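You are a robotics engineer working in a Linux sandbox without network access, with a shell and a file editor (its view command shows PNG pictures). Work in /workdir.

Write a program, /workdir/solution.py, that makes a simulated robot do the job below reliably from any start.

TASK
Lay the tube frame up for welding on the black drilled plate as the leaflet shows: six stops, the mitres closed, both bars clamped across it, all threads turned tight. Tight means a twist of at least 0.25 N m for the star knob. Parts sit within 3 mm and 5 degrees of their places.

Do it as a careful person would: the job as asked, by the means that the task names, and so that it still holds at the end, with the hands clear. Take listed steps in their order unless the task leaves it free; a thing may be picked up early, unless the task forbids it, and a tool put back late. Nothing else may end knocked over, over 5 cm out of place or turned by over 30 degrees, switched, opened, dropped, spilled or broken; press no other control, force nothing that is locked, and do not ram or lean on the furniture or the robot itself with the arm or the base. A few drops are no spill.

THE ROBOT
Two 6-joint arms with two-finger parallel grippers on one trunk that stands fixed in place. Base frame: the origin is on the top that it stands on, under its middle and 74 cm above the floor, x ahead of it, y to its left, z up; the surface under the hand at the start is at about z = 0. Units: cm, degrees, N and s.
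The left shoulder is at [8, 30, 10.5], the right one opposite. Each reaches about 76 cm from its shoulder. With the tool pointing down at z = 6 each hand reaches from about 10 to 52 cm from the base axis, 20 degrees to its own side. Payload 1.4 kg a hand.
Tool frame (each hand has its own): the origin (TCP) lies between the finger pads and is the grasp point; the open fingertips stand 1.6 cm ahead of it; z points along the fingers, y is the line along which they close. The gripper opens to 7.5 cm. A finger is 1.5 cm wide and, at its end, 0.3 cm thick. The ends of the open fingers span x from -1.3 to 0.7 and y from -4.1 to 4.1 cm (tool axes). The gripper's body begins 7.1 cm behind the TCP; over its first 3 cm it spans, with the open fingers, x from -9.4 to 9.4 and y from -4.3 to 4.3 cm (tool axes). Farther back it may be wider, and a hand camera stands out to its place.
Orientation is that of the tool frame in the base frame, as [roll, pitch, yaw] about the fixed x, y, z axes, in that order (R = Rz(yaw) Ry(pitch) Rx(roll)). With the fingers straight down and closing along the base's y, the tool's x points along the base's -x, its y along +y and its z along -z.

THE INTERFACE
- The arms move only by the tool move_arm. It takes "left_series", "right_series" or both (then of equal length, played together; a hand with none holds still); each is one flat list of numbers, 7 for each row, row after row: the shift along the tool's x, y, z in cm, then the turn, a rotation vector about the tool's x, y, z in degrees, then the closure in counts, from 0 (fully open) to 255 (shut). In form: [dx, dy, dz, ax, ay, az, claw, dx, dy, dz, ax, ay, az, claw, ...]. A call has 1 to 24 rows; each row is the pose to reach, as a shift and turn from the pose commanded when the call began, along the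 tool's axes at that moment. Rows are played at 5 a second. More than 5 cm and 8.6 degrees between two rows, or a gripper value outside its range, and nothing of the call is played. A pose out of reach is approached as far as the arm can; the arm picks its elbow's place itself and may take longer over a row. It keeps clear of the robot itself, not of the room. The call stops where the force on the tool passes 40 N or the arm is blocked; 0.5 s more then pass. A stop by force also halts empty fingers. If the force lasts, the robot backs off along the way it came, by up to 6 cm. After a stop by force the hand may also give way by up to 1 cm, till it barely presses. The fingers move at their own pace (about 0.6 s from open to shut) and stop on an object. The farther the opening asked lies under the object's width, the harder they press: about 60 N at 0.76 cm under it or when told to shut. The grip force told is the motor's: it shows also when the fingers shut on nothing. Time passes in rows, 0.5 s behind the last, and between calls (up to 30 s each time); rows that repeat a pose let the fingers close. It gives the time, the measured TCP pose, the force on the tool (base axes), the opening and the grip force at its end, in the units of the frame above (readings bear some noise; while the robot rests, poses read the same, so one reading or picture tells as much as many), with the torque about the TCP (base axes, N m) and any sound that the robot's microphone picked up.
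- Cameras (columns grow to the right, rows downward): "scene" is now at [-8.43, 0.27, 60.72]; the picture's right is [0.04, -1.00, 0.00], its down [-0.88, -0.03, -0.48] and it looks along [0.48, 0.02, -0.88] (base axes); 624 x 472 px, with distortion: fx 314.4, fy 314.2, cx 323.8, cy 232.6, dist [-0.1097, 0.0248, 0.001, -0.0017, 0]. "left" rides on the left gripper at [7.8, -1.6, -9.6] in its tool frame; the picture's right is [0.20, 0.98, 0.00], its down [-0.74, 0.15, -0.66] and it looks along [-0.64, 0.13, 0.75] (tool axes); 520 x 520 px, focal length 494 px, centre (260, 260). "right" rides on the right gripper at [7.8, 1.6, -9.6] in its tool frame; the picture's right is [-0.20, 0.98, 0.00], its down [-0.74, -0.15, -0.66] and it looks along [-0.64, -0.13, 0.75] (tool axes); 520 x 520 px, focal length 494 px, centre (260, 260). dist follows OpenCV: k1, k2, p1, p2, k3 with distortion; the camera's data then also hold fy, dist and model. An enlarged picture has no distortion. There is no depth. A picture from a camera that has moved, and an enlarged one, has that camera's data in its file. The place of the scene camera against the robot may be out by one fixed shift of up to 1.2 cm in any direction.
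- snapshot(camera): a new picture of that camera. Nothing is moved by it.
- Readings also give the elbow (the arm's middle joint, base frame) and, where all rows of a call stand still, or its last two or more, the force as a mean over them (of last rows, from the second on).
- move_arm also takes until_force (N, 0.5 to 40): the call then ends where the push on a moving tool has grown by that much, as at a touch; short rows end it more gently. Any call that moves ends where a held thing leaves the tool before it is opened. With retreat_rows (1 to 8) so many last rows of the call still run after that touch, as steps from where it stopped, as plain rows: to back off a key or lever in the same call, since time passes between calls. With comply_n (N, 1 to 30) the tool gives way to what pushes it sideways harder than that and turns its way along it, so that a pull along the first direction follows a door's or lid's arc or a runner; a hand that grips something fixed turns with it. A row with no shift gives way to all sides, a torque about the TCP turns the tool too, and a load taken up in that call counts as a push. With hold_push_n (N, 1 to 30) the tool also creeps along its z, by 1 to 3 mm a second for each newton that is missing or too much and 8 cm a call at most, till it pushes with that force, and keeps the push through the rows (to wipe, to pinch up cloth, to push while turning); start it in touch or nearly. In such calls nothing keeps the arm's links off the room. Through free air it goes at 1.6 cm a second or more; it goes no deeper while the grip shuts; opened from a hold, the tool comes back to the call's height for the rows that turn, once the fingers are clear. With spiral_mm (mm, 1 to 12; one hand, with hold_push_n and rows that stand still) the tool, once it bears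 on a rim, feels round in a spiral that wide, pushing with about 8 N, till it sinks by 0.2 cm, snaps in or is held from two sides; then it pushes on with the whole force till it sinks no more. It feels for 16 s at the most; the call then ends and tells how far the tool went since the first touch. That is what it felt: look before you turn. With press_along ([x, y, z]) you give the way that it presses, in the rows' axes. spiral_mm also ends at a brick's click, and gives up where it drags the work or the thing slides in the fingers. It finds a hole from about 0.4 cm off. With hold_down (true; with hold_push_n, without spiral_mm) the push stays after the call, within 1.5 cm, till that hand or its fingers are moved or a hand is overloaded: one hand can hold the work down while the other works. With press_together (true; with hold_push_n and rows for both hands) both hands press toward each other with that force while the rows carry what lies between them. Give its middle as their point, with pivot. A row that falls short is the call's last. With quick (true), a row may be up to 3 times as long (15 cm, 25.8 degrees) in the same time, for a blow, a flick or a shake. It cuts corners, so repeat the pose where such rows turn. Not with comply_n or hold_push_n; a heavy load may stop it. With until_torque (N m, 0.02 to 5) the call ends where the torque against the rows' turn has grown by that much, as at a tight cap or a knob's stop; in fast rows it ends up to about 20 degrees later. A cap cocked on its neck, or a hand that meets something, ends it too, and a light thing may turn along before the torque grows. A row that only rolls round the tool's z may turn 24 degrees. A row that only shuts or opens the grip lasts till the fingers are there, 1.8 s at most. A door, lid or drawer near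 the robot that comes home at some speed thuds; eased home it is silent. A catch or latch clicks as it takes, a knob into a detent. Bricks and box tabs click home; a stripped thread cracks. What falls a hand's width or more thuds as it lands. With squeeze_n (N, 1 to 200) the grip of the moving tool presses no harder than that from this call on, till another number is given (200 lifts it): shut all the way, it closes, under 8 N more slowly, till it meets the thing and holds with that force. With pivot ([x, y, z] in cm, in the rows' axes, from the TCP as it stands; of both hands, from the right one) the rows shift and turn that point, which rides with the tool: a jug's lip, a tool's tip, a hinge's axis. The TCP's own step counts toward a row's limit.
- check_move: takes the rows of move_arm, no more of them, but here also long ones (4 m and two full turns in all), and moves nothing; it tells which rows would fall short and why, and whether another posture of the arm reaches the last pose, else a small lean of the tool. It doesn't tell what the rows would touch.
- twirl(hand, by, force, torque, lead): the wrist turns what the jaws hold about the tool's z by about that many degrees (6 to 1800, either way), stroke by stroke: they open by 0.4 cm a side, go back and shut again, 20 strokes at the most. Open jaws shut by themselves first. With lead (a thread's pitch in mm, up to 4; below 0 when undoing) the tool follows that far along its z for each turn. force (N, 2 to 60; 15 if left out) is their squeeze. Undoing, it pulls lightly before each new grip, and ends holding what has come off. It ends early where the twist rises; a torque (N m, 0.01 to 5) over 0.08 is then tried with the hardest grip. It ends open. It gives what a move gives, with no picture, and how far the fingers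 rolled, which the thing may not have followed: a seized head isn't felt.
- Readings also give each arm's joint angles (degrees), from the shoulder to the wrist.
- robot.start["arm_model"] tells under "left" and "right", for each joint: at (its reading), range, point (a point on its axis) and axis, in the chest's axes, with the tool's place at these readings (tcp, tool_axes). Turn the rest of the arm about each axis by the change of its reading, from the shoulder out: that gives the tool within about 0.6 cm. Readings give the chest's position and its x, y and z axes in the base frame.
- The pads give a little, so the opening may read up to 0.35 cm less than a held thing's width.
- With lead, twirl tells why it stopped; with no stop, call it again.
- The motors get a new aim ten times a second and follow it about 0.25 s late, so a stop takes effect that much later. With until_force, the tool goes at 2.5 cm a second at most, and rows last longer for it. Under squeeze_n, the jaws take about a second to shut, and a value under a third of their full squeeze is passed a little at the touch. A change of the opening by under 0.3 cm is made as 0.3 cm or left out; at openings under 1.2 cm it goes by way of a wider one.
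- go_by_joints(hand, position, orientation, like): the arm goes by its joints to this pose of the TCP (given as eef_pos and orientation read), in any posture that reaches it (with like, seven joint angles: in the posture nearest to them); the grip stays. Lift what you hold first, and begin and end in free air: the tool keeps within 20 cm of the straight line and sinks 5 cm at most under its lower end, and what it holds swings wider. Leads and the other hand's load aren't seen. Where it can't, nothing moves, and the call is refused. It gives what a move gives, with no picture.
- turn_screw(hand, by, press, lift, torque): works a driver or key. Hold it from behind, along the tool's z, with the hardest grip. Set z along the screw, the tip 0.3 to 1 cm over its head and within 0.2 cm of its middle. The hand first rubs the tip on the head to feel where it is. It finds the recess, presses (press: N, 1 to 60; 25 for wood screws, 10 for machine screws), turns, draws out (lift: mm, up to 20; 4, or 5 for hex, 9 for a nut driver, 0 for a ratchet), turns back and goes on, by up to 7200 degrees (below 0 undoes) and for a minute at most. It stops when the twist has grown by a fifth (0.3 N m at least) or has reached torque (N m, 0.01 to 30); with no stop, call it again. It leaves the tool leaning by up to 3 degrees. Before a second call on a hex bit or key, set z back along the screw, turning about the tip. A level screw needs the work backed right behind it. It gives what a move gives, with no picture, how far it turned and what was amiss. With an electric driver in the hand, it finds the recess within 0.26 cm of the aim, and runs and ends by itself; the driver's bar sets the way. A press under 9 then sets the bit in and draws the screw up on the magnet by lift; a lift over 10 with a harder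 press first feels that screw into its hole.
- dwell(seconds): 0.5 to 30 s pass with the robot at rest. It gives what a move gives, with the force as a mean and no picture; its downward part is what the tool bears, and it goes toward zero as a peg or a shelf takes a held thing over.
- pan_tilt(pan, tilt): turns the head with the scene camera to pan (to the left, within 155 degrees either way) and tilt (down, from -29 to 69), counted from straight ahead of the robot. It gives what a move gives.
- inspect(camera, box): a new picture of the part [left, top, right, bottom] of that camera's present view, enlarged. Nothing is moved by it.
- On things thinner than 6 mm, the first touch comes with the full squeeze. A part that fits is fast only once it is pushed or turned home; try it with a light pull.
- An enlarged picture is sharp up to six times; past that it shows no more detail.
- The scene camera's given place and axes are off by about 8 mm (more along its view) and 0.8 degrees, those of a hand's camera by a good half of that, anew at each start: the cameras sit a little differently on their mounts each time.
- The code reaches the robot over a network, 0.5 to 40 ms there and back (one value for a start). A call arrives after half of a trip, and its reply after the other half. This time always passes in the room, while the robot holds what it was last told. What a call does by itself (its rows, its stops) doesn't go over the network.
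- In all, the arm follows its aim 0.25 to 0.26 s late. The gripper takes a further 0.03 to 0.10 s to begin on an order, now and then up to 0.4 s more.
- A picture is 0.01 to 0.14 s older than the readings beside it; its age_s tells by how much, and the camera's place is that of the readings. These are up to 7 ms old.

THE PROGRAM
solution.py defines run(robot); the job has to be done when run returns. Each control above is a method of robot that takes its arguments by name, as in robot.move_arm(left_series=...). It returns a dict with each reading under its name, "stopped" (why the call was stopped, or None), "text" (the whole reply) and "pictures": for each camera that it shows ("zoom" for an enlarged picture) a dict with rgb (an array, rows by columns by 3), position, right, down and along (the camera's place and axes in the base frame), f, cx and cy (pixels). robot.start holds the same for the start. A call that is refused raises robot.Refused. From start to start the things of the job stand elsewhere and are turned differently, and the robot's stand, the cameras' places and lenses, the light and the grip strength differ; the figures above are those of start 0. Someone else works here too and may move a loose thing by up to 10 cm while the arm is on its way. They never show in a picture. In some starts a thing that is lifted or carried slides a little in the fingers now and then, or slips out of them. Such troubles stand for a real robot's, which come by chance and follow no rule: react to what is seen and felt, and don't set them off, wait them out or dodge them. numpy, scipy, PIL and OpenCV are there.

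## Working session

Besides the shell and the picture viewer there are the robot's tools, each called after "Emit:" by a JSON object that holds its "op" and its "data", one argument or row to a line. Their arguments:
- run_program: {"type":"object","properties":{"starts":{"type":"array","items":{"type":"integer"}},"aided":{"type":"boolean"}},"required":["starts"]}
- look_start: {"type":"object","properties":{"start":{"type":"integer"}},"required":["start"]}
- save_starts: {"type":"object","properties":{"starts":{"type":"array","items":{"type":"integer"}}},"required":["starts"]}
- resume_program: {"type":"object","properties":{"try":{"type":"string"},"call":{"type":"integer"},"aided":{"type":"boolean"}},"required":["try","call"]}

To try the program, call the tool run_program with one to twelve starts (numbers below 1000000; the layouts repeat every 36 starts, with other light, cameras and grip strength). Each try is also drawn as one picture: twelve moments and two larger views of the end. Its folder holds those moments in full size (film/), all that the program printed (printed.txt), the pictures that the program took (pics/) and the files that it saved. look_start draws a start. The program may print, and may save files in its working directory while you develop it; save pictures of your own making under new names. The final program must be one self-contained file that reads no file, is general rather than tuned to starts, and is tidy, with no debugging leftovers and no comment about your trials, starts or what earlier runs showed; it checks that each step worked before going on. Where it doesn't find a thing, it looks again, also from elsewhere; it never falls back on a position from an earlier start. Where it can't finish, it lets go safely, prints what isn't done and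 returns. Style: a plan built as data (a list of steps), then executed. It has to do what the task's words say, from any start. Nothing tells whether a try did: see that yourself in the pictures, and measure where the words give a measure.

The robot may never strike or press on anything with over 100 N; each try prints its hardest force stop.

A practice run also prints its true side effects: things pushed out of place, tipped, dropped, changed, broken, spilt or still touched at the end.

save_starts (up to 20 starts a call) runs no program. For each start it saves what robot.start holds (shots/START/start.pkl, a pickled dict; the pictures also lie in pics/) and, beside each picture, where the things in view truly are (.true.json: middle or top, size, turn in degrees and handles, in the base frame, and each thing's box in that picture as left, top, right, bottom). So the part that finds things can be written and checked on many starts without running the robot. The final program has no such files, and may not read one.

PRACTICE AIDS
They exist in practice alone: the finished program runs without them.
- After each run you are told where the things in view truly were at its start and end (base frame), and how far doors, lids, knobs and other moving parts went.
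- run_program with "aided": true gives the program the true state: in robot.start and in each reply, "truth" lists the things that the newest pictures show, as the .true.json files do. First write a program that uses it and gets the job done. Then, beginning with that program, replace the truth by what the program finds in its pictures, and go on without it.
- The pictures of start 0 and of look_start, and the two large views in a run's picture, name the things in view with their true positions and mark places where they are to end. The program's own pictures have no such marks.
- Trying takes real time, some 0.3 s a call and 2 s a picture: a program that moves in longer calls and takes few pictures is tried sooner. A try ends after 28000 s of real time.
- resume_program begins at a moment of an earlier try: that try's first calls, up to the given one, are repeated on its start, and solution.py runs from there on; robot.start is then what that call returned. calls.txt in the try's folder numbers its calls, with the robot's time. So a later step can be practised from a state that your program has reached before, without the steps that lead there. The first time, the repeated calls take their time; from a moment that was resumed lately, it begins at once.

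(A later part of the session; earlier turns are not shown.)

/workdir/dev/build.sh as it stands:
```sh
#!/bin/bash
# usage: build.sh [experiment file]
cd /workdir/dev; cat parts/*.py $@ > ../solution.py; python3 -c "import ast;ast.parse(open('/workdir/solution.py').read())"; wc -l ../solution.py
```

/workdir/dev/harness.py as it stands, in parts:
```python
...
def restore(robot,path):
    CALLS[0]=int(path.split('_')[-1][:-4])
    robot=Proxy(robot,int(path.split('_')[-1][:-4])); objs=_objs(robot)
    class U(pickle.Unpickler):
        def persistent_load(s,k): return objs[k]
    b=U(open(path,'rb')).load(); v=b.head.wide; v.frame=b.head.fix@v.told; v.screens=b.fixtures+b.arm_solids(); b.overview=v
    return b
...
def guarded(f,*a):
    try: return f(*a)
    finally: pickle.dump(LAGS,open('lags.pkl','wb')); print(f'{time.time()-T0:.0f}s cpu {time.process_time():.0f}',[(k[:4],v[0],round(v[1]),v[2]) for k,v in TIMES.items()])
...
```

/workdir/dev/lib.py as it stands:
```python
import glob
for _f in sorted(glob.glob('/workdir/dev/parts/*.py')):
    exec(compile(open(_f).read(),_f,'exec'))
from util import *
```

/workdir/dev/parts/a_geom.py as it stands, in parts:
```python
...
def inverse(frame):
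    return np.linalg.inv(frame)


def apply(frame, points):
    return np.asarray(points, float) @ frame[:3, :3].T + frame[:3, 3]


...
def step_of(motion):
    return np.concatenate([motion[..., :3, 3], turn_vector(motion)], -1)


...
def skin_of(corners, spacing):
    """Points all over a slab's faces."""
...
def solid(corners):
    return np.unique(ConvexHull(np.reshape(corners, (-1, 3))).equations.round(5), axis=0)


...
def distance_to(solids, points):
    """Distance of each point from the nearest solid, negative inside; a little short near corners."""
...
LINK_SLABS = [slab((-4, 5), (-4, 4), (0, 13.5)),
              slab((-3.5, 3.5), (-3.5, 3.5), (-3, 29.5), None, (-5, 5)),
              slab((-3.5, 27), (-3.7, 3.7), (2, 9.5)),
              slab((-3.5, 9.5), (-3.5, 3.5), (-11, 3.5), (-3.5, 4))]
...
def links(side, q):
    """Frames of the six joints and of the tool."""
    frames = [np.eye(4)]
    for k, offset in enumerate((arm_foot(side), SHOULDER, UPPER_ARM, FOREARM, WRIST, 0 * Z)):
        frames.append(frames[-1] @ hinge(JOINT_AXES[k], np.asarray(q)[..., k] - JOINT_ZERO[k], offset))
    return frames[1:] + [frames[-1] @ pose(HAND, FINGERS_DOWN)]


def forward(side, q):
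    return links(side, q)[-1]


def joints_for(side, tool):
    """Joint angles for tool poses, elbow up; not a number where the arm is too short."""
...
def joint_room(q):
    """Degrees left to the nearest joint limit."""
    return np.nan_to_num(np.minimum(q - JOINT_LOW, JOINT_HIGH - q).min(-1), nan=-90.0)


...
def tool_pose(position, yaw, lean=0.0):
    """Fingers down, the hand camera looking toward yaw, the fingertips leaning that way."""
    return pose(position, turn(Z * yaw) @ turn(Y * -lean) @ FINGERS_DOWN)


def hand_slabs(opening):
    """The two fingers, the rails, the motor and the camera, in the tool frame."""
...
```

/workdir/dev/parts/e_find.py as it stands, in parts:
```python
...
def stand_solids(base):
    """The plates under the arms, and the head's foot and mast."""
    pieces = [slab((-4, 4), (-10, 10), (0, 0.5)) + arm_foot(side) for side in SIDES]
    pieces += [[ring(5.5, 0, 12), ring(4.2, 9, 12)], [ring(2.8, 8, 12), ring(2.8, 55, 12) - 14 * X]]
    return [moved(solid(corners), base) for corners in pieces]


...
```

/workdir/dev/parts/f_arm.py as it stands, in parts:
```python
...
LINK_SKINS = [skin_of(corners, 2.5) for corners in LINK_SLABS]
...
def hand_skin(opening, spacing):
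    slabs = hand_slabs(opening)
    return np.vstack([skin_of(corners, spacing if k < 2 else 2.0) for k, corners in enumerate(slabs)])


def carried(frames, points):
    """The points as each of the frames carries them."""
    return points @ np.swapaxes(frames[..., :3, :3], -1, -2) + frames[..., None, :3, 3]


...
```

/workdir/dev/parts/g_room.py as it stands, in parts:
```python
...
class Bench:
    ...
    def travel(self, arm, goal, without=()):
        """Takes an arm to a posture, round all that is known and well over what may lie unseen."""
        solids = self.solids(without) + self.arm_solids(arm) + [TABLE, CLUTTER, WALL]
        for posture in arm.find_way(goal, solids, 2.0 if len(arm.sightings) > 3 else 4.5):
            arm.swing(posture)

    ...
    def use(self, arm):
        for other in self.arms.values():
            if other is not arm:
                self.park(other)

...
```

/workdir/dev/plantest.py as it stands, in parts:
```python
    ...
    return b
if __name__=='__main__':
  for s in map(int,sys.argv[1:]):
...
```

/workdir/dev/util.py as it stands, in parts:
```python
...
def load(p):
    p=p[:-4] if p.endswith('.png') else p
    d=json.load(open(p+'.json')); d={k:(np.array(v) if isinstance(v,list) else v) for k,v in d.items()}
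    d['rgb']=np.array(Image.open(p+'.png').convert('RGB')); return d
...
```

Emit:
{"op": "resume_program", "data": {
  "try": "021_start0",
  "call": 451,
  "aided": true
}}

```text
start 0: the program ran to its end; ended at 1934 s after 571 calls; force stops 0; side effects: none; picture: runs/026_start0/film.png
truly, at the start (base frame, cm): stop pin middle [38.0, -14.8, 2.7], turned -18.0 degrees; stop pin middle [37.7, -27.5, 2.7], turned 29.0 degrees; stop pin middle [10.0, 5.7, 2.7], turned 88.0 degrees; stop pin middle [50.9, -36.3, 2.7], turned 85.0 degrees; stop pin middle [44.1, -15.7, 2.7], turned 89.0 degrees; stop pin middle [24.1, -26.5, 2.7], turned 148.0 degrees; long mitred tube middle [28.3, 29.7, 1.3], turned 6.0 degrees; long mitred tube middle [35.4, 36.6, 1.3], turned 4.0 degrees; short mitred tube middle [26.8, 42.9, 1.3], turned -4.0 degrees; short mitred tube middle [36.9, 48.9, 1.3], turned -175.0 degrees; orange clamp bar middle [8.0, -14.3, 0.7], turned -132.0 degrees; orange clamp bar middle [20.6, -36.7, 0.7], turned -94.0 degrees; star knob middle [56.4, -20.0, 1.5], turned 64.0 degrees; frame leaflet middle [55.9, 11.0, 13.3], turned -84.0 degrees
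truly, at the end (base frame, cm): stop pin middle [39.5, -4.0, 5.0], turned 163.0 degrees; stop pin middle [19.5, -4.0, 5.0], turned 105.0 degrees; stop pin middle [29.5, 21.0, 5.0], turned 28.0 degrees; stop pin middle [39.5, 16.0, 5.0], turned 175.0 degrees; stop pin middle [29.5, -9.0, 5.0], turned -136.0 degrees; stop pin middle [19.5, 16.0, 5.0], turned -94.0 degrees; long mitred tube middle [37.1, 6.0, 5.8], turned 90.0 degrees; long mitred tube middle [21.9, 6.0, 5.8], turned -90.0 degrees; short mitred tube middle [29.5, -6.3, 5.8], turned 0.0 degrees; short mitred tube middle [29.5, 18.3, 5.8], turned 180.0 degrees; orange clamp bar middle [29.4, 11.0, 7.7], turned 90.0 degrees; orange clamp bar middle [29.5, 1.0, 7.7], turned 91.0 degrees; star knob middle [29.5, 1.0, 9.9], turned -112.0 degrees; star knob middle [29.5, 11.0, 9.9], turned 82.0 degrees
While trying to lay the bars across: the left arm was stopped: out of reach
While trying to start the star knobs: a star knob does not get to its place
[]
1815s cpu 382 [('move', 396, 1213, 2917), ('insp', 127, 155, 0), ('snap', 45, 54, 0), ('go_b', 3, 2, 0)]
```

```bash
cd /workdir/runs/026_start0; cat cks.txt | cut -c1-60; grep -v -E "\] (holes|load|refind|wind|twist|truth)" trace.txt | cut -c1-190 | head -150
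```

```text
520 mitres 128s cpu 15 [('move', 19, 50, 231), ('insp', 46, 
520 step 9 next 128s cpu 15 [('move', 19, 50, 231), ('insp',
566 recovered, step 9 203s cpu 28 [('move', 35, 82, 395), ('
588 clamp bar 248s cpu 31 [('move', 50, 116, 548), ('insp', 
588 step 10 next 248s cpu 31 [('move', 50, 116, 548), ('insp
588 step 11 next 248s cpu 31 [('move', 50, 116, 548), ('insp
611 star knob 297s cpu 33 [('move', 68, 157, 697), ('insp', 
632 star knob 426s cpu 89 [('move', 85, 222, 831), ('insp', 
646 star knob 540s cpu 141 [('move', 96, 276, 900), ('insp',
660 star knob 638s cpu 185 [('move', 107, 327, 962), ('insp'
675 star knob 745s cpu 234 [('move', 119, 380, 1037), ('insp
690 star knob 846s cpu 280 [('move', 131, 431, 1107), ('insp
704 star knob 945s cpu 325 [('move', 142, 481, 1170), ('insp
718 star knob 1038s cpu 362 [('move', 153, 533, 1237), ('ins
755 recovered, step 11 1113s cpu 371 [('move', 159, 553, 130
783 star knob 1207s cpu 377 [('move', 181, 633, 1507), ('ins
783 step 12 next 1207s cpu 377 [('move', 181, 633, 1507), ('
999 step 13 next 1783s cpu 380 [('move', 393, 1204, 2861), (
1022 step 14 next 1815s cpu 382 [('move', 396, 1213, 2917), 
[467] head stop p m0.89 s0.92 c1.00 v0.86 #1 [-0.1   0.04  0.15 -0.02 -0.1   0.  ]
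[468] head stop p m0.89 s0.95 c1.00 v0.70 #2 [-0.05 -0.03  0.07 -0.09 -0.08  0.  ]
[469] head stop p m0.90 s0.96 c0.99 v0.72 #3 [-0.06  0.03  0.19  0.23 -0.31  0.  ]
[470] head stop p m0.77 s0.87 c1.00 v0.55 #4 [-0.02 -0.01  0.11  0.11 -0.38  0.  ]
[471] head stop p m0.90 s0.93 c1.00 v0.84 #5 [-0.09 -0.06  0.16  0.21 -0.26  0.  ]
[472] head stop p m0.78 s0.88 c1.00 v0.55 #6 [-0.01 -0.03  0.12  0.35 -0.33  0.  ]
[474] head long t m0.55 s1.00 c0.94 v0.22 #7 #8 [ 0.15 -0.15  0.    0.02 -0.   -0.06]
[476] head long t m0.55 s1.00 c0.98 v0.21 #9 #10 [ 0.01 -0.11  0.   -0.08 -0.   -0.02]
[478] head short  m0.63 s1.00 c0.98 v0.42 #11 #12 [ 0.11  0.15 -0.    0.02  0.   -0.24]
[480] head short  m0.61 s1.00 c0.99 v0.36 #13 #14 [-0.04  0.02 -0.01  0.02 -0.    0.01]
[482] head clamp  m0.88 s1.00 c0.97 v0.52 #15 #16 [ 0.01  0.03  0.02  0.01 -0.08  0.58]
[482] stock [('star k', 56.6, -19.6, 1.5, 0, 0.9), ('star k', 23.8, -43.1, 1.5, 0, 0.88), ('blue b', 25.2, -20.2, 1.4, 0, 0.81), ('clamp ', 8.1, -14.1, 0.7, 0, 0.42)] {}
[482] pano 17
[482] STEP 8 close the mitres 720.00 804.10
[486] head short  m0.61 s1.00 c0.99 v0.36 #18 #19 [-0.04  0.02 -0.01  0.02 -0.    0.01]
[486] mitres 0 0.00 0.24 [-0.04  0.02] [0.12 0.21]
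[494] miss [-0.25  0.13  0.06 -0.32 -0.36 -0.14]
[495] grip 2.46 60.50
[497] work [0.15 0.31] [0. 0.]
[498] work [-0.03  0.14] [0.06 0.15]
[499] work [-0.   -0.03] [0.05 0.27]
[505] measure short  m0.55 s1.00 c0.98 v0.20 #23 #24 #25 [ 0.09  0.15 -0.    0.01 -0.01 -0.32]
[512] head short  m0.63 s1.00 c0.98 v0.42 #26 #27 [ 0.09  0.15 -0.    0.03  0.   -0.27]
[512] mitres 1 0.01 0.00 [0.09 0.15] [0.08 0.19]
[516] head short  m0.61 s1.00 c0.99 v0.36 #28 #29 [ 0.09  0.16 -0.01  0.02 -0.   -0.29]
[516] mitres 0 0.00 0.05 [0.09 0.16] [0.12 0.21]
[520] head short  m0.63 s1.00 c0.98 v0.42 #30 #31 [ 0.08  0.16 -0.    0.03  0.   -0.27]
[520] mitres 1 0.01 0.00 [0.08 0.16] [0.08 0.19]
[520] STEP 9 lay the bars across 720.00 861.00
[520] carry clamp bar left 1 10.09 [-21.46 -20.22  -0.03] [0. 5. 7.] [-84.  50.  55.  75.   2.  42.] [-35.  15.  94.  71.   2.  35.] 4.60
[528] TEXT move_arm ["left hand out of reach, approached as far as the arm can: row 9 (row 9: the arm would meet the robot's body; short by 0.5 cm and 0.0 degrees)"]
[528] SETBACK the left arm was stopped: out of reach
[551] head stop p m0.87 s0.90 c1.00 v0.86 #33 [-0.1   0.03  0.15 -0.13 -0.19  0.  ]
[552] head stop p m0.90 s0.95 c1.00 v0.76 #34 [-0.05 -0.02  0.08 -0.05 -0.07  0.  ]
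[553] head stop p m0.89 s0.95 c0.99 v0.71 #35 [-0.06  0.02  0.18  0.16 -0.27  0.  ]
[554] head stop p m0.77 s0.87 c1.00 v0.55 #36 [-0.02 -0.02  0.12  0.13 -0.4   0.  ]
[555] head stop p m0.91 s0.94 c1.00 v0.84 #37 [-0.08 -0.06  0.14  0.15 -0.16  0.  ]
[556] head stop p m0.78 s0.88 c1.00 v0.55 #38 [-0.01 -0.02  0.1   0.37 -0.2   0.  ]
[558] head long t m0.53 s0.94 c0.92 v0.25 #39 #40 [ 0.17 -0.16  0.    0.03  0.   -0.07]
[560] head long t m0.55 s1.00 c0.98 v0.21 #41 #42 [ 0.01 -0.11  0.   -0.08 -0.    0.04]
[562] head short  m0.63 s1.00 c0.98 v0.42 #43 #44 [ 0.06  0.16 -0.    0.03  0.   -0.26]
[564] head clamp  m0.88 s1.00 c0.97 v0.52 #45 #46 [ 0.01  0.03  0.02  0.01 -0.07  0.57]
[566] head short  m0.61 s1.00 c0.99 v0.36 #47 #48 [ 0.09  0.15 -0.01  0.02 -0.   -0.29]
[566] stock [('star k', 56.6, -19.6, 1.5, 0, 0.89), ('star k', 23.8, -43.1, 1.5, 0, 0.85), ('blue b', 25.2, -20.2, 1.4, 0, 0.81), ('clamp ', 8.1, -14.1, 0.7, 0, 0.5)] {}
[566] pano 49
[566] STEP 9 lay the bars across 906.10 906.90
[566] carry clamp bar right 1 11.08 [-21.46 -20.22  -0.04] [0. 5. 7.] [ 71. -31. 150.  46.  26.  69.] [ 66.  39.  59.  67. -29. -58.] 4.60
[574] miss [ 0.19 -0.01 -0.25 -0.19  0.21  0.5 ]
[575] grip 2.54 60.20
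[580] aim [-0.1   0.01 -0.11] [-0.05  0.05 -0.27  0.16 -0.04  0.07]
[581] enter [0.02 0.08 0.06] [1.2, 2.8, 0.1]
[582] down [-0.01  0.08  0.02] [2.0, 4.6, 0.9]
[588] measure clamp  m0.81 s1.00 c0.94 v0.35 #54 #55 #56 [-0.11 -0.02 -0.   -0.01  0.11  0.23]
[588] STEP 10 square the bars 906.10 958.40
[588] STEP 11 start the star knobs 906.10 958.40
[588] carry star knob right 0 9.27 [ -5.94 -49.28  -0.02] [ 0.  -5.   8.4] [-38.   1. 127.  50.  -2.  -0.] [61. 26. 76. 76. -1. 94.] 5.90
[595] miss [-0.1   0.11 -0.26  0.15 -0.2   0.08]
[596] grip 3.82 60.20
[602] aim [ 0.11 -0.02 -0.02] [-0.01 -0.21  0.19 -0.14 -0.05 -0.02]
[603] enter [-0.08  0.1   0.26] [3.0, 4.7, 2.7]
[606] pull 25 0.03 [-0.14  0.1   0.7 ] [-4.7, -5.6, -8.9]
[611] measure star k m0.88 s0.88 c1.00 v1.00 #61 [ 0.03 -0.05  0.72  0.14  0.13  0.  ]
[611] carry star knob right None 70.78 [ 26.98 -26.04  -0.02] [-20.45   0.87   0.  ] [  4.  56.  48.  73.  10. -93.] [ 94.  41.  73.  72. -10.  45.] 5.90
[618] miss [-0.29  0.23 -0.22 -0.36  0.08 -0.08]
[621] miss [ 0.22  0.03 -0.18 -0.16  0.28  0.09]
[622] grip 3.85 60.30
[632] carry star knob right None 72.34 [-20.45   0.87   0.  ] [-20.47  -2.13  -0.  ] [88. 34. 81. 62. -2. 22.] [85. 28. 91. 58. -2. -5.] 5.90
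[638] miss [ 0.05 -0.02 -0.18 -0.05  0.08  0.03]
[639] grip 3.82 60.00
[646] carry star knob right None 71.02 [-20.47  -2.13  -0.  ] [-20.45   0.87  -0.  ] [85. 28. 91. 58. -2. -5.] [87. 35. 80. 62. -2.  8.] 5.90
[652] miss [-0.14  0.04 -0.24  0.16  0.05  0.04]
[653] grip 3.82 60.00
[660] carry star knob right None 72.15 [-20.45   0.87  -0.  ] [-20.43   3.87  -0.  ] [88. 34. 81. 62. -2. 22.] [93. 34. 81. 62. -2. 77.] 5.90
[666] miss [-0.09 -0.05 -0.18 -0.3   0.1  -0.11]
[667] grip 3.82 60.10
[675] carry star knob right None 72.36 [-20.43   3.87  -0.  ] [-17.47  -2.15  -0.  ] [93. 34. 81. 62. -2. 77.] [85. 27. 92. 58. -2. 40.] 5.90
[681] miss [ 0.11 -0.05 -0.06 -0.16  0.28  0.02]
[682] grip 3.82 59.90
[690] carry star knob right None 70.37 [-17.47  -2.15  -0.  ] [-20.45   0.87  -0.  ] [87. 25. 95. 57. -2. 53.] [91. 32. 85. 60. -2. 49.] 5.90
[696] miss [-0.   -0.13 -0.25  0.12  0.22  0.17]
[697] grip 3.83 59.70
[704] carry star knob right None 72.54 [-20.45   0.87  -0.  ] [-17.49  -5.15  -0.  ] [88. 34. 81. 62. -2. 22.] [ 85.  21. 102.  55.  -2.  40.] 5.90
[710] miss [-0.18 -0.24 -0.25  0.07 -0.05  0.12]
[711] grip 3.83 59.40
[718] SETBACK a star knob does not get to its place
[737] head stop p m0.89 s0.92 c1.00 v0.86 #84 [-0.1   0.03  0.15 -0.14 -0.18  0.  ]
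[738] head stop p m0.92 s0.97 c1.00 v0.76 #85 [-0.05 -0.03  0.07 -0.1  -0.09  0.  ]
[739] head stop p m0.86 s0.92 c0.98 v0.71 #86 [-0.04  0.03  0.17 -0.08 -0.27  0.  ]
[740] head stop p m0.77 s0.87 c1.00 v0.55 #87 [-0.02 -0.02  0.12  0.14 -0.37  0.  ]
[741] head stop p m0.93 s0.96 c1.00 v0.84 #88 [-0.09 -0.06  0.16  0.14 -0.22  0.  ]
[742] head stop p m0.78 s0.88 c1.00 v0.55 #89 [-0.01 -0.02  0.11  0.41 -0.26  0.  ]
[744] head long t m0.55 s0.97 c0.92 v0.25 #90 #91 [ 0.15 -0.15  0.    0.02 -0.   -0.06]
[746] head long t m0.52 s1.00 c0.98 v0.16 #92 #93 [ 0.01 -0.11  0.   -0.08  0.    0.02]
[748] head short  m0.62 s0.99 c0.98 v0.42 #94 #95 [ 0.1   0.16 -0.    0.03  0.   -0.27]
[750] head clamp  m0.83 s1.00 c0.95 v0.39 #96 #97 [ 0.02  0.04  0.01  0.01 -0.08  0.57]
[752] head short  m0.61 s1.00 c0.99 v0.36 #98 #99 [ 0.09  0.15 -0.01  0.02 -0.   -0.29]
[754] head clamp  m0.88 s1.00 c0.98 v0.54 #100 #101 [-0.08 -0.02  0.01 -0.01 -0.07  0.14]
[755] head star k m0.77 s0.84 c0.72 v1.00 #102 [0.06 0.   0.7  0.13 0.16 0.  ]
[755] stock [('star k', 11.9, 0.8, 1.5, 0, 0.87), ('blue b', 25.2, -20.2, 1.4, 0, 0.81)] {}
[755] pano 103
[755] STEP 11 start the star knobs 1373.20 1390.70
[755] carry star knob left 1 9.84 [-17.57  -5.39  -0.01] [0.  5.  8.4] [-83.  18. 106.  56.   2. -26.] [-31.   7. 101.  73.   2.  91.] 5.90
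[764] miss [-0.04 -0.05 -0.2  -0.04  0.34  0.06]
[765] grip 3.80 59.70
[772] aim [-0.   -0.21  0.08] [ 0.11 -0.34  0.05 -0.09 -0.14 -0.13]
[774] aim [ 0.04  0.15 -0.  ] [-0.07 -0.29 -0.01 -0.02  0.03  0.02]
[775] enter [0.04 0.03 0.32] [-0.2, -1.6, 5.2]
[778] pull 25 -0.00 [0.1  0.14 0.77] [-2.4, 5.2, -12.6]
[783] measure star k m0.96 s0.96 c1.00 v1.00 #109 [ 0.01 -0.07  0.63  0.77  0.01  0.  ]
[783] STEP 12 tighten the star knobs 1455.90 1390.70
[902] TEXT move_arm ['stopped in row 8 (right hand): the torque grew by the amount asked; the commanded pose is now the measured one']
[986] TEXT move_arm ['stopped in row 19 (left hand): the torque grew by the amount asked; the commanded pose is now the measured one']
[999] STEP 13 check the work 1919.30 1736.50
[1003] head stop p m0.87 s0.90 c1.00 v0.86 #110 [-0.1   0.04  0.14 -0.09 -0.14  0.  ]
[1004] head stop p m0.91 s0.96 c1.00 v0.76 #111 [-0.05 -0.02  0.08 -0.04 -0.13  0.  ]
[1005] head stop p m0.86 s0.93 c1.00 v0.68 #112 [-0.05  0.03  0.11  0.29 -0.08  0.  ]
[1006] head stop p m0.76 s0.85 c1.00 v0.55 #113 [-0.02 -0.02  0.12  0.12 -0.35  0.  ]
[1007] head stop p m0.92 s0.95 c1.00 v0.84 #114 [-0.09 -0.05  0.16  0.26 -0.21  0.  ]
[1008] head stop p m0.78 s0.88 c1.00 v0.55 #115 [-0.01 -0.02  0.11  0.4  -0.26  0.  ]
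[1010] head long t m0.53 s0.93 c0.92 v0.25 #116 #117 [ 0.17 -0.16  0.    0.03  0.   -0.06]
[1012] head long t m0.52 s1.00 c0.98 v0.16 #118 #119 [ 0.01 -0.11  0.   -0.08 -0.    0.02]
[1014] head short  m0.62 s0.99 c0.98 v0.42 #120 #121 [ 0.11  0.16 -0.    0.03  0.01 -0.27]
[1016] head clamp  m0.82 s0.99 c0.95 v0.39 #122 #123 [ 0.    0.04  0.01  0.01 -0.06  0.52]
[1018] head short  m0.61 s1.00 c0.99 v0.36 #124 #125 [ 0.09  0.15 -0.01  0.02 -0.   -0.29]
[1020] head clamp  m0.83 s1.00 c0.97 v0.40 #126 #127 [-0.09 -0.02  0.01 -0.02 -0.11  0.13]
[1021] head star k m0.75 s0.80 c0.85 v0.72 #128 [ 0.04  0.   -0.07  0.02  0.51  0.  ]
[1022] head star k m0.71 s0.76 c0.94 v0.72 #129 [ 0.04 -0.   -0.14 -0.06  0.3   0.  ]
```

```bash
cd /workdir/runs/026_start0; grep -E "\] (wind|twist)" trace.txt | cut -c1-100 | awk '{printf "%s | ", $0; if (NR%3==0) print ""}'
```

```text
[794] wind 11 False [ 0.   -4.92 11.29] 0.06 | [798] wind 11 False [-0.   -4.95 11.39] 0.07 | [802] wind 11 False [-0.04 -4.86 11.49] 0.04 | 
[806] wind 11 False [-0.01 -5.01 11.46] 0.09 | [810] wind 11 False [-0.02 -4.81 11.44] 0.10 | [814] wind 11 False [-0.03 -4.93 11.42] 0.06 | 
[818] wind 11 False [-0.04 -4.83 11.46] 0.07 | [822] wind 11 False [-0.01 -5.   11.42] 0.05 | [826] wind 11 False [ 0.   -5.   11.41] 0.06 | 
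[830] wind 11 False [ 0.01 -4.98 11.48] 0.06 | [834] wind 11 False [ 0.01 -4.98 11.4 ] 0.09 | [838] wind 11 False [ 0.   -4.94 11.34] 0.05 | 
[842] wind 11 False [-0.03 -4.95 11.38] 0.08 | [846] wind 11 False [-0.03 -4.92 11.41] 0.08 | [850] wind 11 False [-0.   -4.87 11.39] 0.10 | 
[854] wind 11 False [-0.01 -4.87 11.44] 0.08 | [858] wind 11 False [-0.04 -4.93 11.45] 0.09 | [862] wind 11 False [-0.02 -4.92 11.41] 0.07 | 
[866] wind 11 False [ 0.02 -5.02 11.33] 0.09 | [870] wind 11 False [-0.04 -4.81 11.4 ] 0.07 | [874] wind 11 False [-0.02 -4.96 11.43] 0.08 | 
[878] wind 11 False [-0.03 -4.95 11.32] 0.09 | [882] wind 11 False [ 0.03 -4.97 11.34] 0.05 | [886] wind 11 False [-0.   -4.98 11.37] 0.09 | 
[890] wind 11 False [-0.02 -4.98 11.35] 0.06 | [894] wind 11 False [-0.06 -4.86 11.32] 0.11 | [898] wind 11 False [-0.02 -4.95 11.37] -0.03 | 
[902] wind 11 True [ 0.02 -4.99 11.34] -0.01 | [907] twist 2.50 0.08 0.21 | [908] twist 5.00 0.27 0.22 | 
[909] twist 7.50 0.35 0.34 | [910] twist 10.00 0.28 0.26 | [911] twist 12.50 0.39 0.28 | 
[912] twist 15.00 0.34 0.32 | [913] twist 17.50 0.54 0.45 | [914] twist 20.00 0.55 0.38 | 
[915] twist 22.50 0.42 0.43 | [916] twist 25.00 0.56 0.51 | [917] twist 27.50 0.55 0.60 | 
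[932] wind 25 False [ 0.08  5.12 11.34] 0.08 | [937] wind 25 False [ 0.07  5.09 11.28] 0.07 | [942] wind 25 False [ 0.08  5.13 11.31] 0.09 | 
[947] wind 25 False [ 0.    5.01 11.37] 0.10 | [952] wind 25 False [ 0.04  5.14 11.26] 0.06 | [957] wind 25 False [ 0.05  5.11 11.4 ] 0.06 | 
[962] wind 25 False [ 0.08  5.17 11.41] 0.04 | [967] wind 25 False [ 0.1   5.14 11.39] 0.08 | [972] wind 25 False [ 0.04  5.08 11.37] 0.09 | 
[977] wind 25 False [ 0.03  5.06 11.47] 0.06 | [982] wind 25 False [ 0.02  5.04 11.44] 0.10 | [986] wind 25 True [-0.09  5.2  11.43] -0.06 | 
[991] twist 2.50 0.27 0.36 | [992] twist 5.00 0.32 0.41 | [993] twist 7.50 0.41 0.50 | 
[994] twist 10.00 0.59 0.41 | [995] twist 12.50 0.59 0.54 | [996] twist 15.00 0.66 0.57 | 
```

View /workdir/runs/026_start0/film.png

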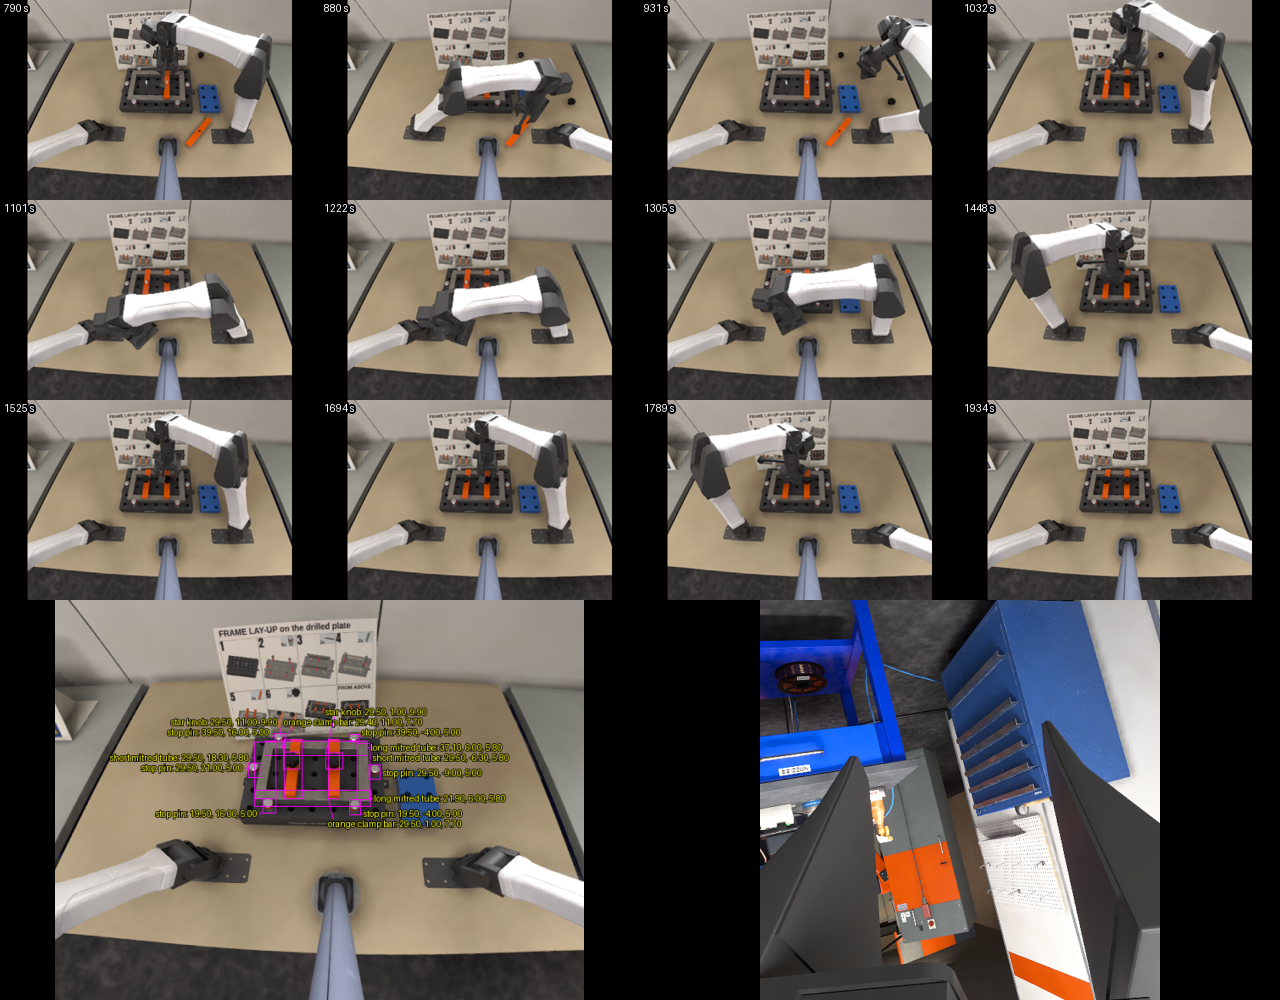

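```bash
cd /workdir/dev; cat > exp12.py <<'E'
def main(robot):
    b=restore(robot,'/workdir/runs/021_start0/ck_451.pkl')
    b.tight=set(); b.phantoms=[]; b.carry=None
    for a in b.arms.values(): a.adrift=False
    g=np.random.default_rng(0); out=[]
    for side,sg in (('right',-1),('left',1)):
        a=b.arms[side]; b.use(a); q0=np.array([-55.*sg,-10,95,70,0,0]); b.travel(a,q0); n=0
        while n<330:
            zone=n%3
            p=[g.uniform(-2,16),g.uniform(-18,18),g.uniform(2,12)] if zone<2 else [g.uniform(-2,26),sg*30+g.uniform(-20,20),g.uniform(2,10)]
            T=tool_pose(p,g.uniform(-180,180),g.uniform(-60,40)); q=joints_for(side,T)
            if joint_room(q)<2: continue
            fr=links(side,q); hand=carried(fr[-1],hand_skin(4.5,1.2)); pts=np.vstack([hand]+[carried(fr[k],LINK_SKINS[k]) for k in (1,2,3)])
            d=distance_to(stand_solids(np.eye(4))[2:],pts).min(); own=min(distance_to([solid(LINK_SLABS[k])],apply(inverse(fr[k]),hand)).min() for k in (0,1))
            if not (-1<min(d,own)<(8 if zone<2 else 5)): continue
            qs=np.linspace(joints_for(side,a.aim),q,6)[1:]
            rows=np.column_stack([step_of(inverse(a.aim)@forward(side,qs)),np.full(5,100)])
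            try: r=robot.check_move(**{side+'_series':rows.ravel().tolist()}); txt=r['text']
            except robot.Refused as e: txt='REF '+str(e)
            out.append((side,q,d,own,txt)); n+=1
    pickle.dump(out,open('body.pkl','wb'))
def run(robot): guarded(main,robot)
E
./build.sh harness.py exp12.py
```

```text
2365 ../solution.py
```

Emit:
{"op": "resume_program", "data": {
  "try": "021_start0",
  "call": 451
}}

```text
start 0: the program ran to its end; ended at 829 s after 667 calls; force stops 0; side effects: none; picture: runs/027_start0/film.png
truly, at the start (base frame, cm): stop pin middle [38.0, -14.8, 2.7], turned -18.0 degrees; stop pin middle [37.7, -27.5, 2.7], turned 29.0 degrees; stop pin middle [10.0, 5.7, 2.7], turned 88.0 degrees; stop pin middle [50.9, -36.3, 2.7], turned 85.0 degrees; stop pin middle [44.1, -15.7, 2.7], turned 89.0 degrees; stop pin middle [24.1, -26.5, 2.7], turned 148.0 degrees; long mitred tube middle [28.3, 29.7, 1.3], turned 6.0 degrees; long mitred tube middle [35.4, 36.6, 1.3], turned 4.0 degrees; short mitred tube middle [26.8, 42.9, 1.3], turned -4.0 degrees; short mitred tube middle [36.9, 48.9, 1.3], turned -175.0 degrees; orange clamp bar middle [8.0, -14.3, 0.7], turned -132.0 degrees; orange clamp bar middle [20.6, -36.7, 0.7], turned -94.0 degrees; star knob middle [56.4, -20.0, 1.5], turned 64.0 degrees; frame leaflet middle [55.9, 11.0, 13.3], turned -84.0 degrees
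truly, at the end (base frame, cm): stop pin middle [39.5, -4.0, 5.0], turned 163.0 degrees; stop pin middle [19.5, -4.0, 5.0], turned 105.0 degrees; stop pin middle [29.5, 21.0, 5.0], turned 28.0 degrees; stop pin middle [29.5, -9.0, 5.0], turned -136.0 degrees; stop pin middle [19.5, 16.0, 5.0], turned -94.0 degrees; long mitred tube middle [37.1, 6.0, 5.8], turned 90.0 degrees; long mitred tube middle [21.9, 6.0, 5.8], turned -90.0 degrees; short mitred tube middle [29.3, -6.4, 5.8], turned 0.0 degrees; short mitred tube middle [29.5, 18.3, 5.8], turned 180.0 degrees; orange clamp bar middle [8.0, -14.3, 0.7], turned -132.0 degrees; orange clamp bar middle [29.5, 1.0, 7.7], turned 91.0 degrees; star knob middle [23.5, -43.3, 1.5], turned 85.0 degrees; star knob middle [56.4, -20.0, 1.5], turned 64.0 degrees; frame leaflet middle [55.9, 11.0, 13.3], turned -84.0 degrees
154s cpu 5 [('move', 7, 21, 132)]
```

```bash
cd /workdir/dev; cat > body.py <<'E'
from util import *
import re,collections
D=pickle.load(open('/workdir/runs/027_start0/body.pkl','rb'))
def why(t):
    return 'body' if "robot's body" in t else 'other' if 'other arm' in t else 'self' if 'itself' in t or 'own' in t else 'short' if 'short' in t and 'row' in t and 'no row' not in t else 'ok'
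if __name__=='__main__':
    print(collections.Counter(re.sub(r'[-\d.]+','N',d[4])[:260] for d in D).most_common(8))
E
python3 body.py
```

```text
[('every row is in reach', 534), ("right hand would fall short: row N (row N: the arm would meet the robot's body; short by N cm and N degrees; no clear posture reaches the last pose from here; it does with the tool turned by [N, N, N] degrees about the base axes)", 21), ("left hand would fall short: row N (row N: the arm would meet the robot's body; short by N cm and N degrees; no clear posture reaches the last pose from here)", 16), ("left hand would fall short: row N (row N: the arm would meet the robot's body; short by N cm and N degrees; no clear posture reaches the last pose from here; it does with the tool turned by [N, N, N] degrees about the base axes)", 14), ("right hand would fall short: row N (row N: the arm would meet the robot's body; short by N cm and N degrees; no clear posture reaches the last pose from here)", 13), ("left hand would fall short: row N, N (row N: the arm would meet the robot's body; short by N cm and N degrees; another posture of the arm reaches the last pose)", 9), ('left hand would fall short: row N (row N: joint N at its end (N is at the shoulder); short by N cm and N degrees; another posture of the arm reaches the last pose)', 8), ('left hand would fall short: row N, N (row N: joint N at its end (N is at the shoulder); short by N cm and N degrees; another posture of the arm reaches the last pose)', 5)]
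```

```bash
cd /workdir/dev; python3 - <<'E'
from body import *
from lib import *
print(collections.Counter(w for d in D for w in set(re.findall(r'row \d+: ([^;]*);',d[4]))))
rows=[]
for side,q,d,own,t in D:
    bad="robot's body" in t; oth=not bad and t!='every row is in reach'
    fr=links(side,q); hand=carried(fr[-1],hand_skin(4.5,1.2)); S=stand_solids(np.eye(4))
    parts=[distance_to(S[2:],carried(fr[-1],skin_of(c,1.0))).min() for c in hand_slabs(4.5)]+[distance_to(S[2:],carried(fr[k],LINK_SKINS[k])).min() for k in (2,3)]
    rows.append((bad,oth,d,own,*parts,*fr[-1][:3,3]))
R=np.array(rows); ok=R[:,1]==0
print('mast dist histogram (own>3)')
for lo in np.arange(-1,8):
    m=ok&(R[:,2]>=lo)&(R[:,2]<lo+1)&(R[:,3]>3); print(lo,int(m.sum()),int(R[m,0].sum()),end=' | ')
print('\nown')
for lo in np.arange(-1,6):
    m=ok&(R[:,3]>=lo)&(R[:,3]<lo+1)&(R[:,2]>6); print(lo,int(m.sum()),int(R[m,0].sum()),end=' | ')
print()
m=(R[:,0]==1)&(R[:,2]>1)&(R[:,3]>1); print(np.round(R[m][:,2:],1)[:40])
E
```

```text
Counter({"the arm would meet the robot's body": 97, 'joint 6 at its end (1 is at the shoulder)': 25, 'joint 4, 6 at its end (1 is at the shoulder)': 2, 'the arm would meet the other arm': 1, 'joint 4 at its end (1 is at the shoulder)': 1})
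mast dist histogram (own>3)
-1 54 15 | 0 41 5 | 1 49 6 | 2 40 2 | 3 35 3 | 4 41 0 | 5 40 0 | 6 33 2 | 7 14 1 | 
own
-1 39 21 | 0 43 16 | 1 45 4 | 2 32 3 | 3 34 0 | 4 34 0 | 5 8 0 | 
[[  6.3  15.    9.3  15.1   9.   11.5   9.2   6.8  11.2   8.8  16.6   2.7]
 [  3.3   5.5   3.6   9.2   3.2   5.7   5.5   4.4   4.2   3.7 -12.5   2.8]
 [  3.4   3.5   5.2  11.4   4.9   7.3   7.7   3.8   3.4   8.6 -13.8   8.7]
 [  5.2   1.1   5.6  12.    5.2   7.6   8.2   5.6   6.1   8.2 -17.    4.4]
 [  8.    1.1  14.7  10.7  11.2  14.8   8.   17.4  15.6   7.9 -17.    4.1]
 [  1.    4.4   6.7  11.7   4.5   5.5   7.6   3.1   1.   16.7 -14.    4. ]
 [  6.9   1.1   8.3  14.4   7.9  10.2  10.9   7.4   6.9   8.1 -17.1   5.5]
 [  4.9   1.4  11.6   5.3   4.9   7.1   8.4  10.5   6.4   5.3 -16.7   6.6]
 [  5.5   1.1   8.6  14.5   8.2  10.4  10.7  10.2   5.5   5.  -16.8   5.4]
 [ 11.1   1.2  18.   11.7  11.1  13.1  14.4  14.8  13.2  11.  -21.5   3.4]
 [ 22.7   2.   38.7  34.2  34.1  37.4  35.4  25.7  38.4   1.4 -43.6   3.1]
 [  7.8   2.5   8.2  13.7   7.8   9.9   9.7   7.9   8.   -0.4 -16.5   8.3]
 [  6.1  19.4  13.    8.1   7.4   9.5   6.6   6.1   9.6   6.5  15.8   3.5]
 [  4.2   1.7   8.4  14.7   7.8   9.6  10.9   7.1   4.2  15.8 -15.7   8. ]
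 [  1.9   5.1   1.9   6.    4.2   9.    4.6  11.6  11.4   2.1  -9.4   5.7]
 [  4.8   2.4   5.2  11.4   4.8   7.1   7.9   4.8   6.8   0.3 -18.5   3.5]
 [  1.    4.4   6.   10.4   3.9   4.2   8.8   2.5   1.   15.3 -14.9   8.6]
 [  3.5   1.8  14.6  16.3  11.7   6.4  15.1   5.5   3.5  19.4 -22.7   6.2]
 [  5.5   1.4  13.2   7.8   7.4   9.8  10.5  12.3   5.5   6.  -15.4   2.7]
 [  1.4   4.5  10.6   4.6   4.2   6.6   6.7   7.5   1.4  11.8  10.3   3.7]
 [  5.    1.   10.9  14.9  10.2  11.9   5.   14.    8.5   8.5  17.2   5. ]
 [  1.1  19.8  10.1   6.2   5.3   4.3   1.    1.2   3.4   2.1 -14.3   8.6]
 [ 26.8   2.1  34.3  38.8  34.5  37.8  36.2  33.8  38.    3.8  43.1   3.5]
 [  2.9   5.7   9.3   3.3   2.9   5.3   5.6   3.    3.    7.8  10.8   9. ]
 [  7.   16.9  11.   15.4  10.3  12.2   7.1   7.3  12.2   8.8 -17.5   4.2]
 [  2.3   4.6   8.5   2.6   2.2   5.3   5.1   6.7   7.5   6.5  10.5   5.4]
 [ 24.3   1.9  34.2  40.4  33.1  33.1  36.1  30.4  31.4   1.9  47.9   4.3]
 [  4.    5.1   9.2   3.9   4.2   8.2   6.9  10.3  10.9   2.2  11.6   5.9]
 [  1.2   5.9   7.    1.5   1.1   4.7   4.    7.4   8.    6.3   8.4   3.9]
 [  3.5   1.4  12.2   6.4   5.8   8.   10.8   7.    3.5  10.1  17.7   5.5]
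 [  4.    2.1  13.4   7.    6.6   8.5  10.2   6.1   4.    4.3  17.7   6. ]
 [  4.    2.   14.7   9.2   7.5   8.4  10.6   4.6   4.   17.3  17.1   3. ]]
```

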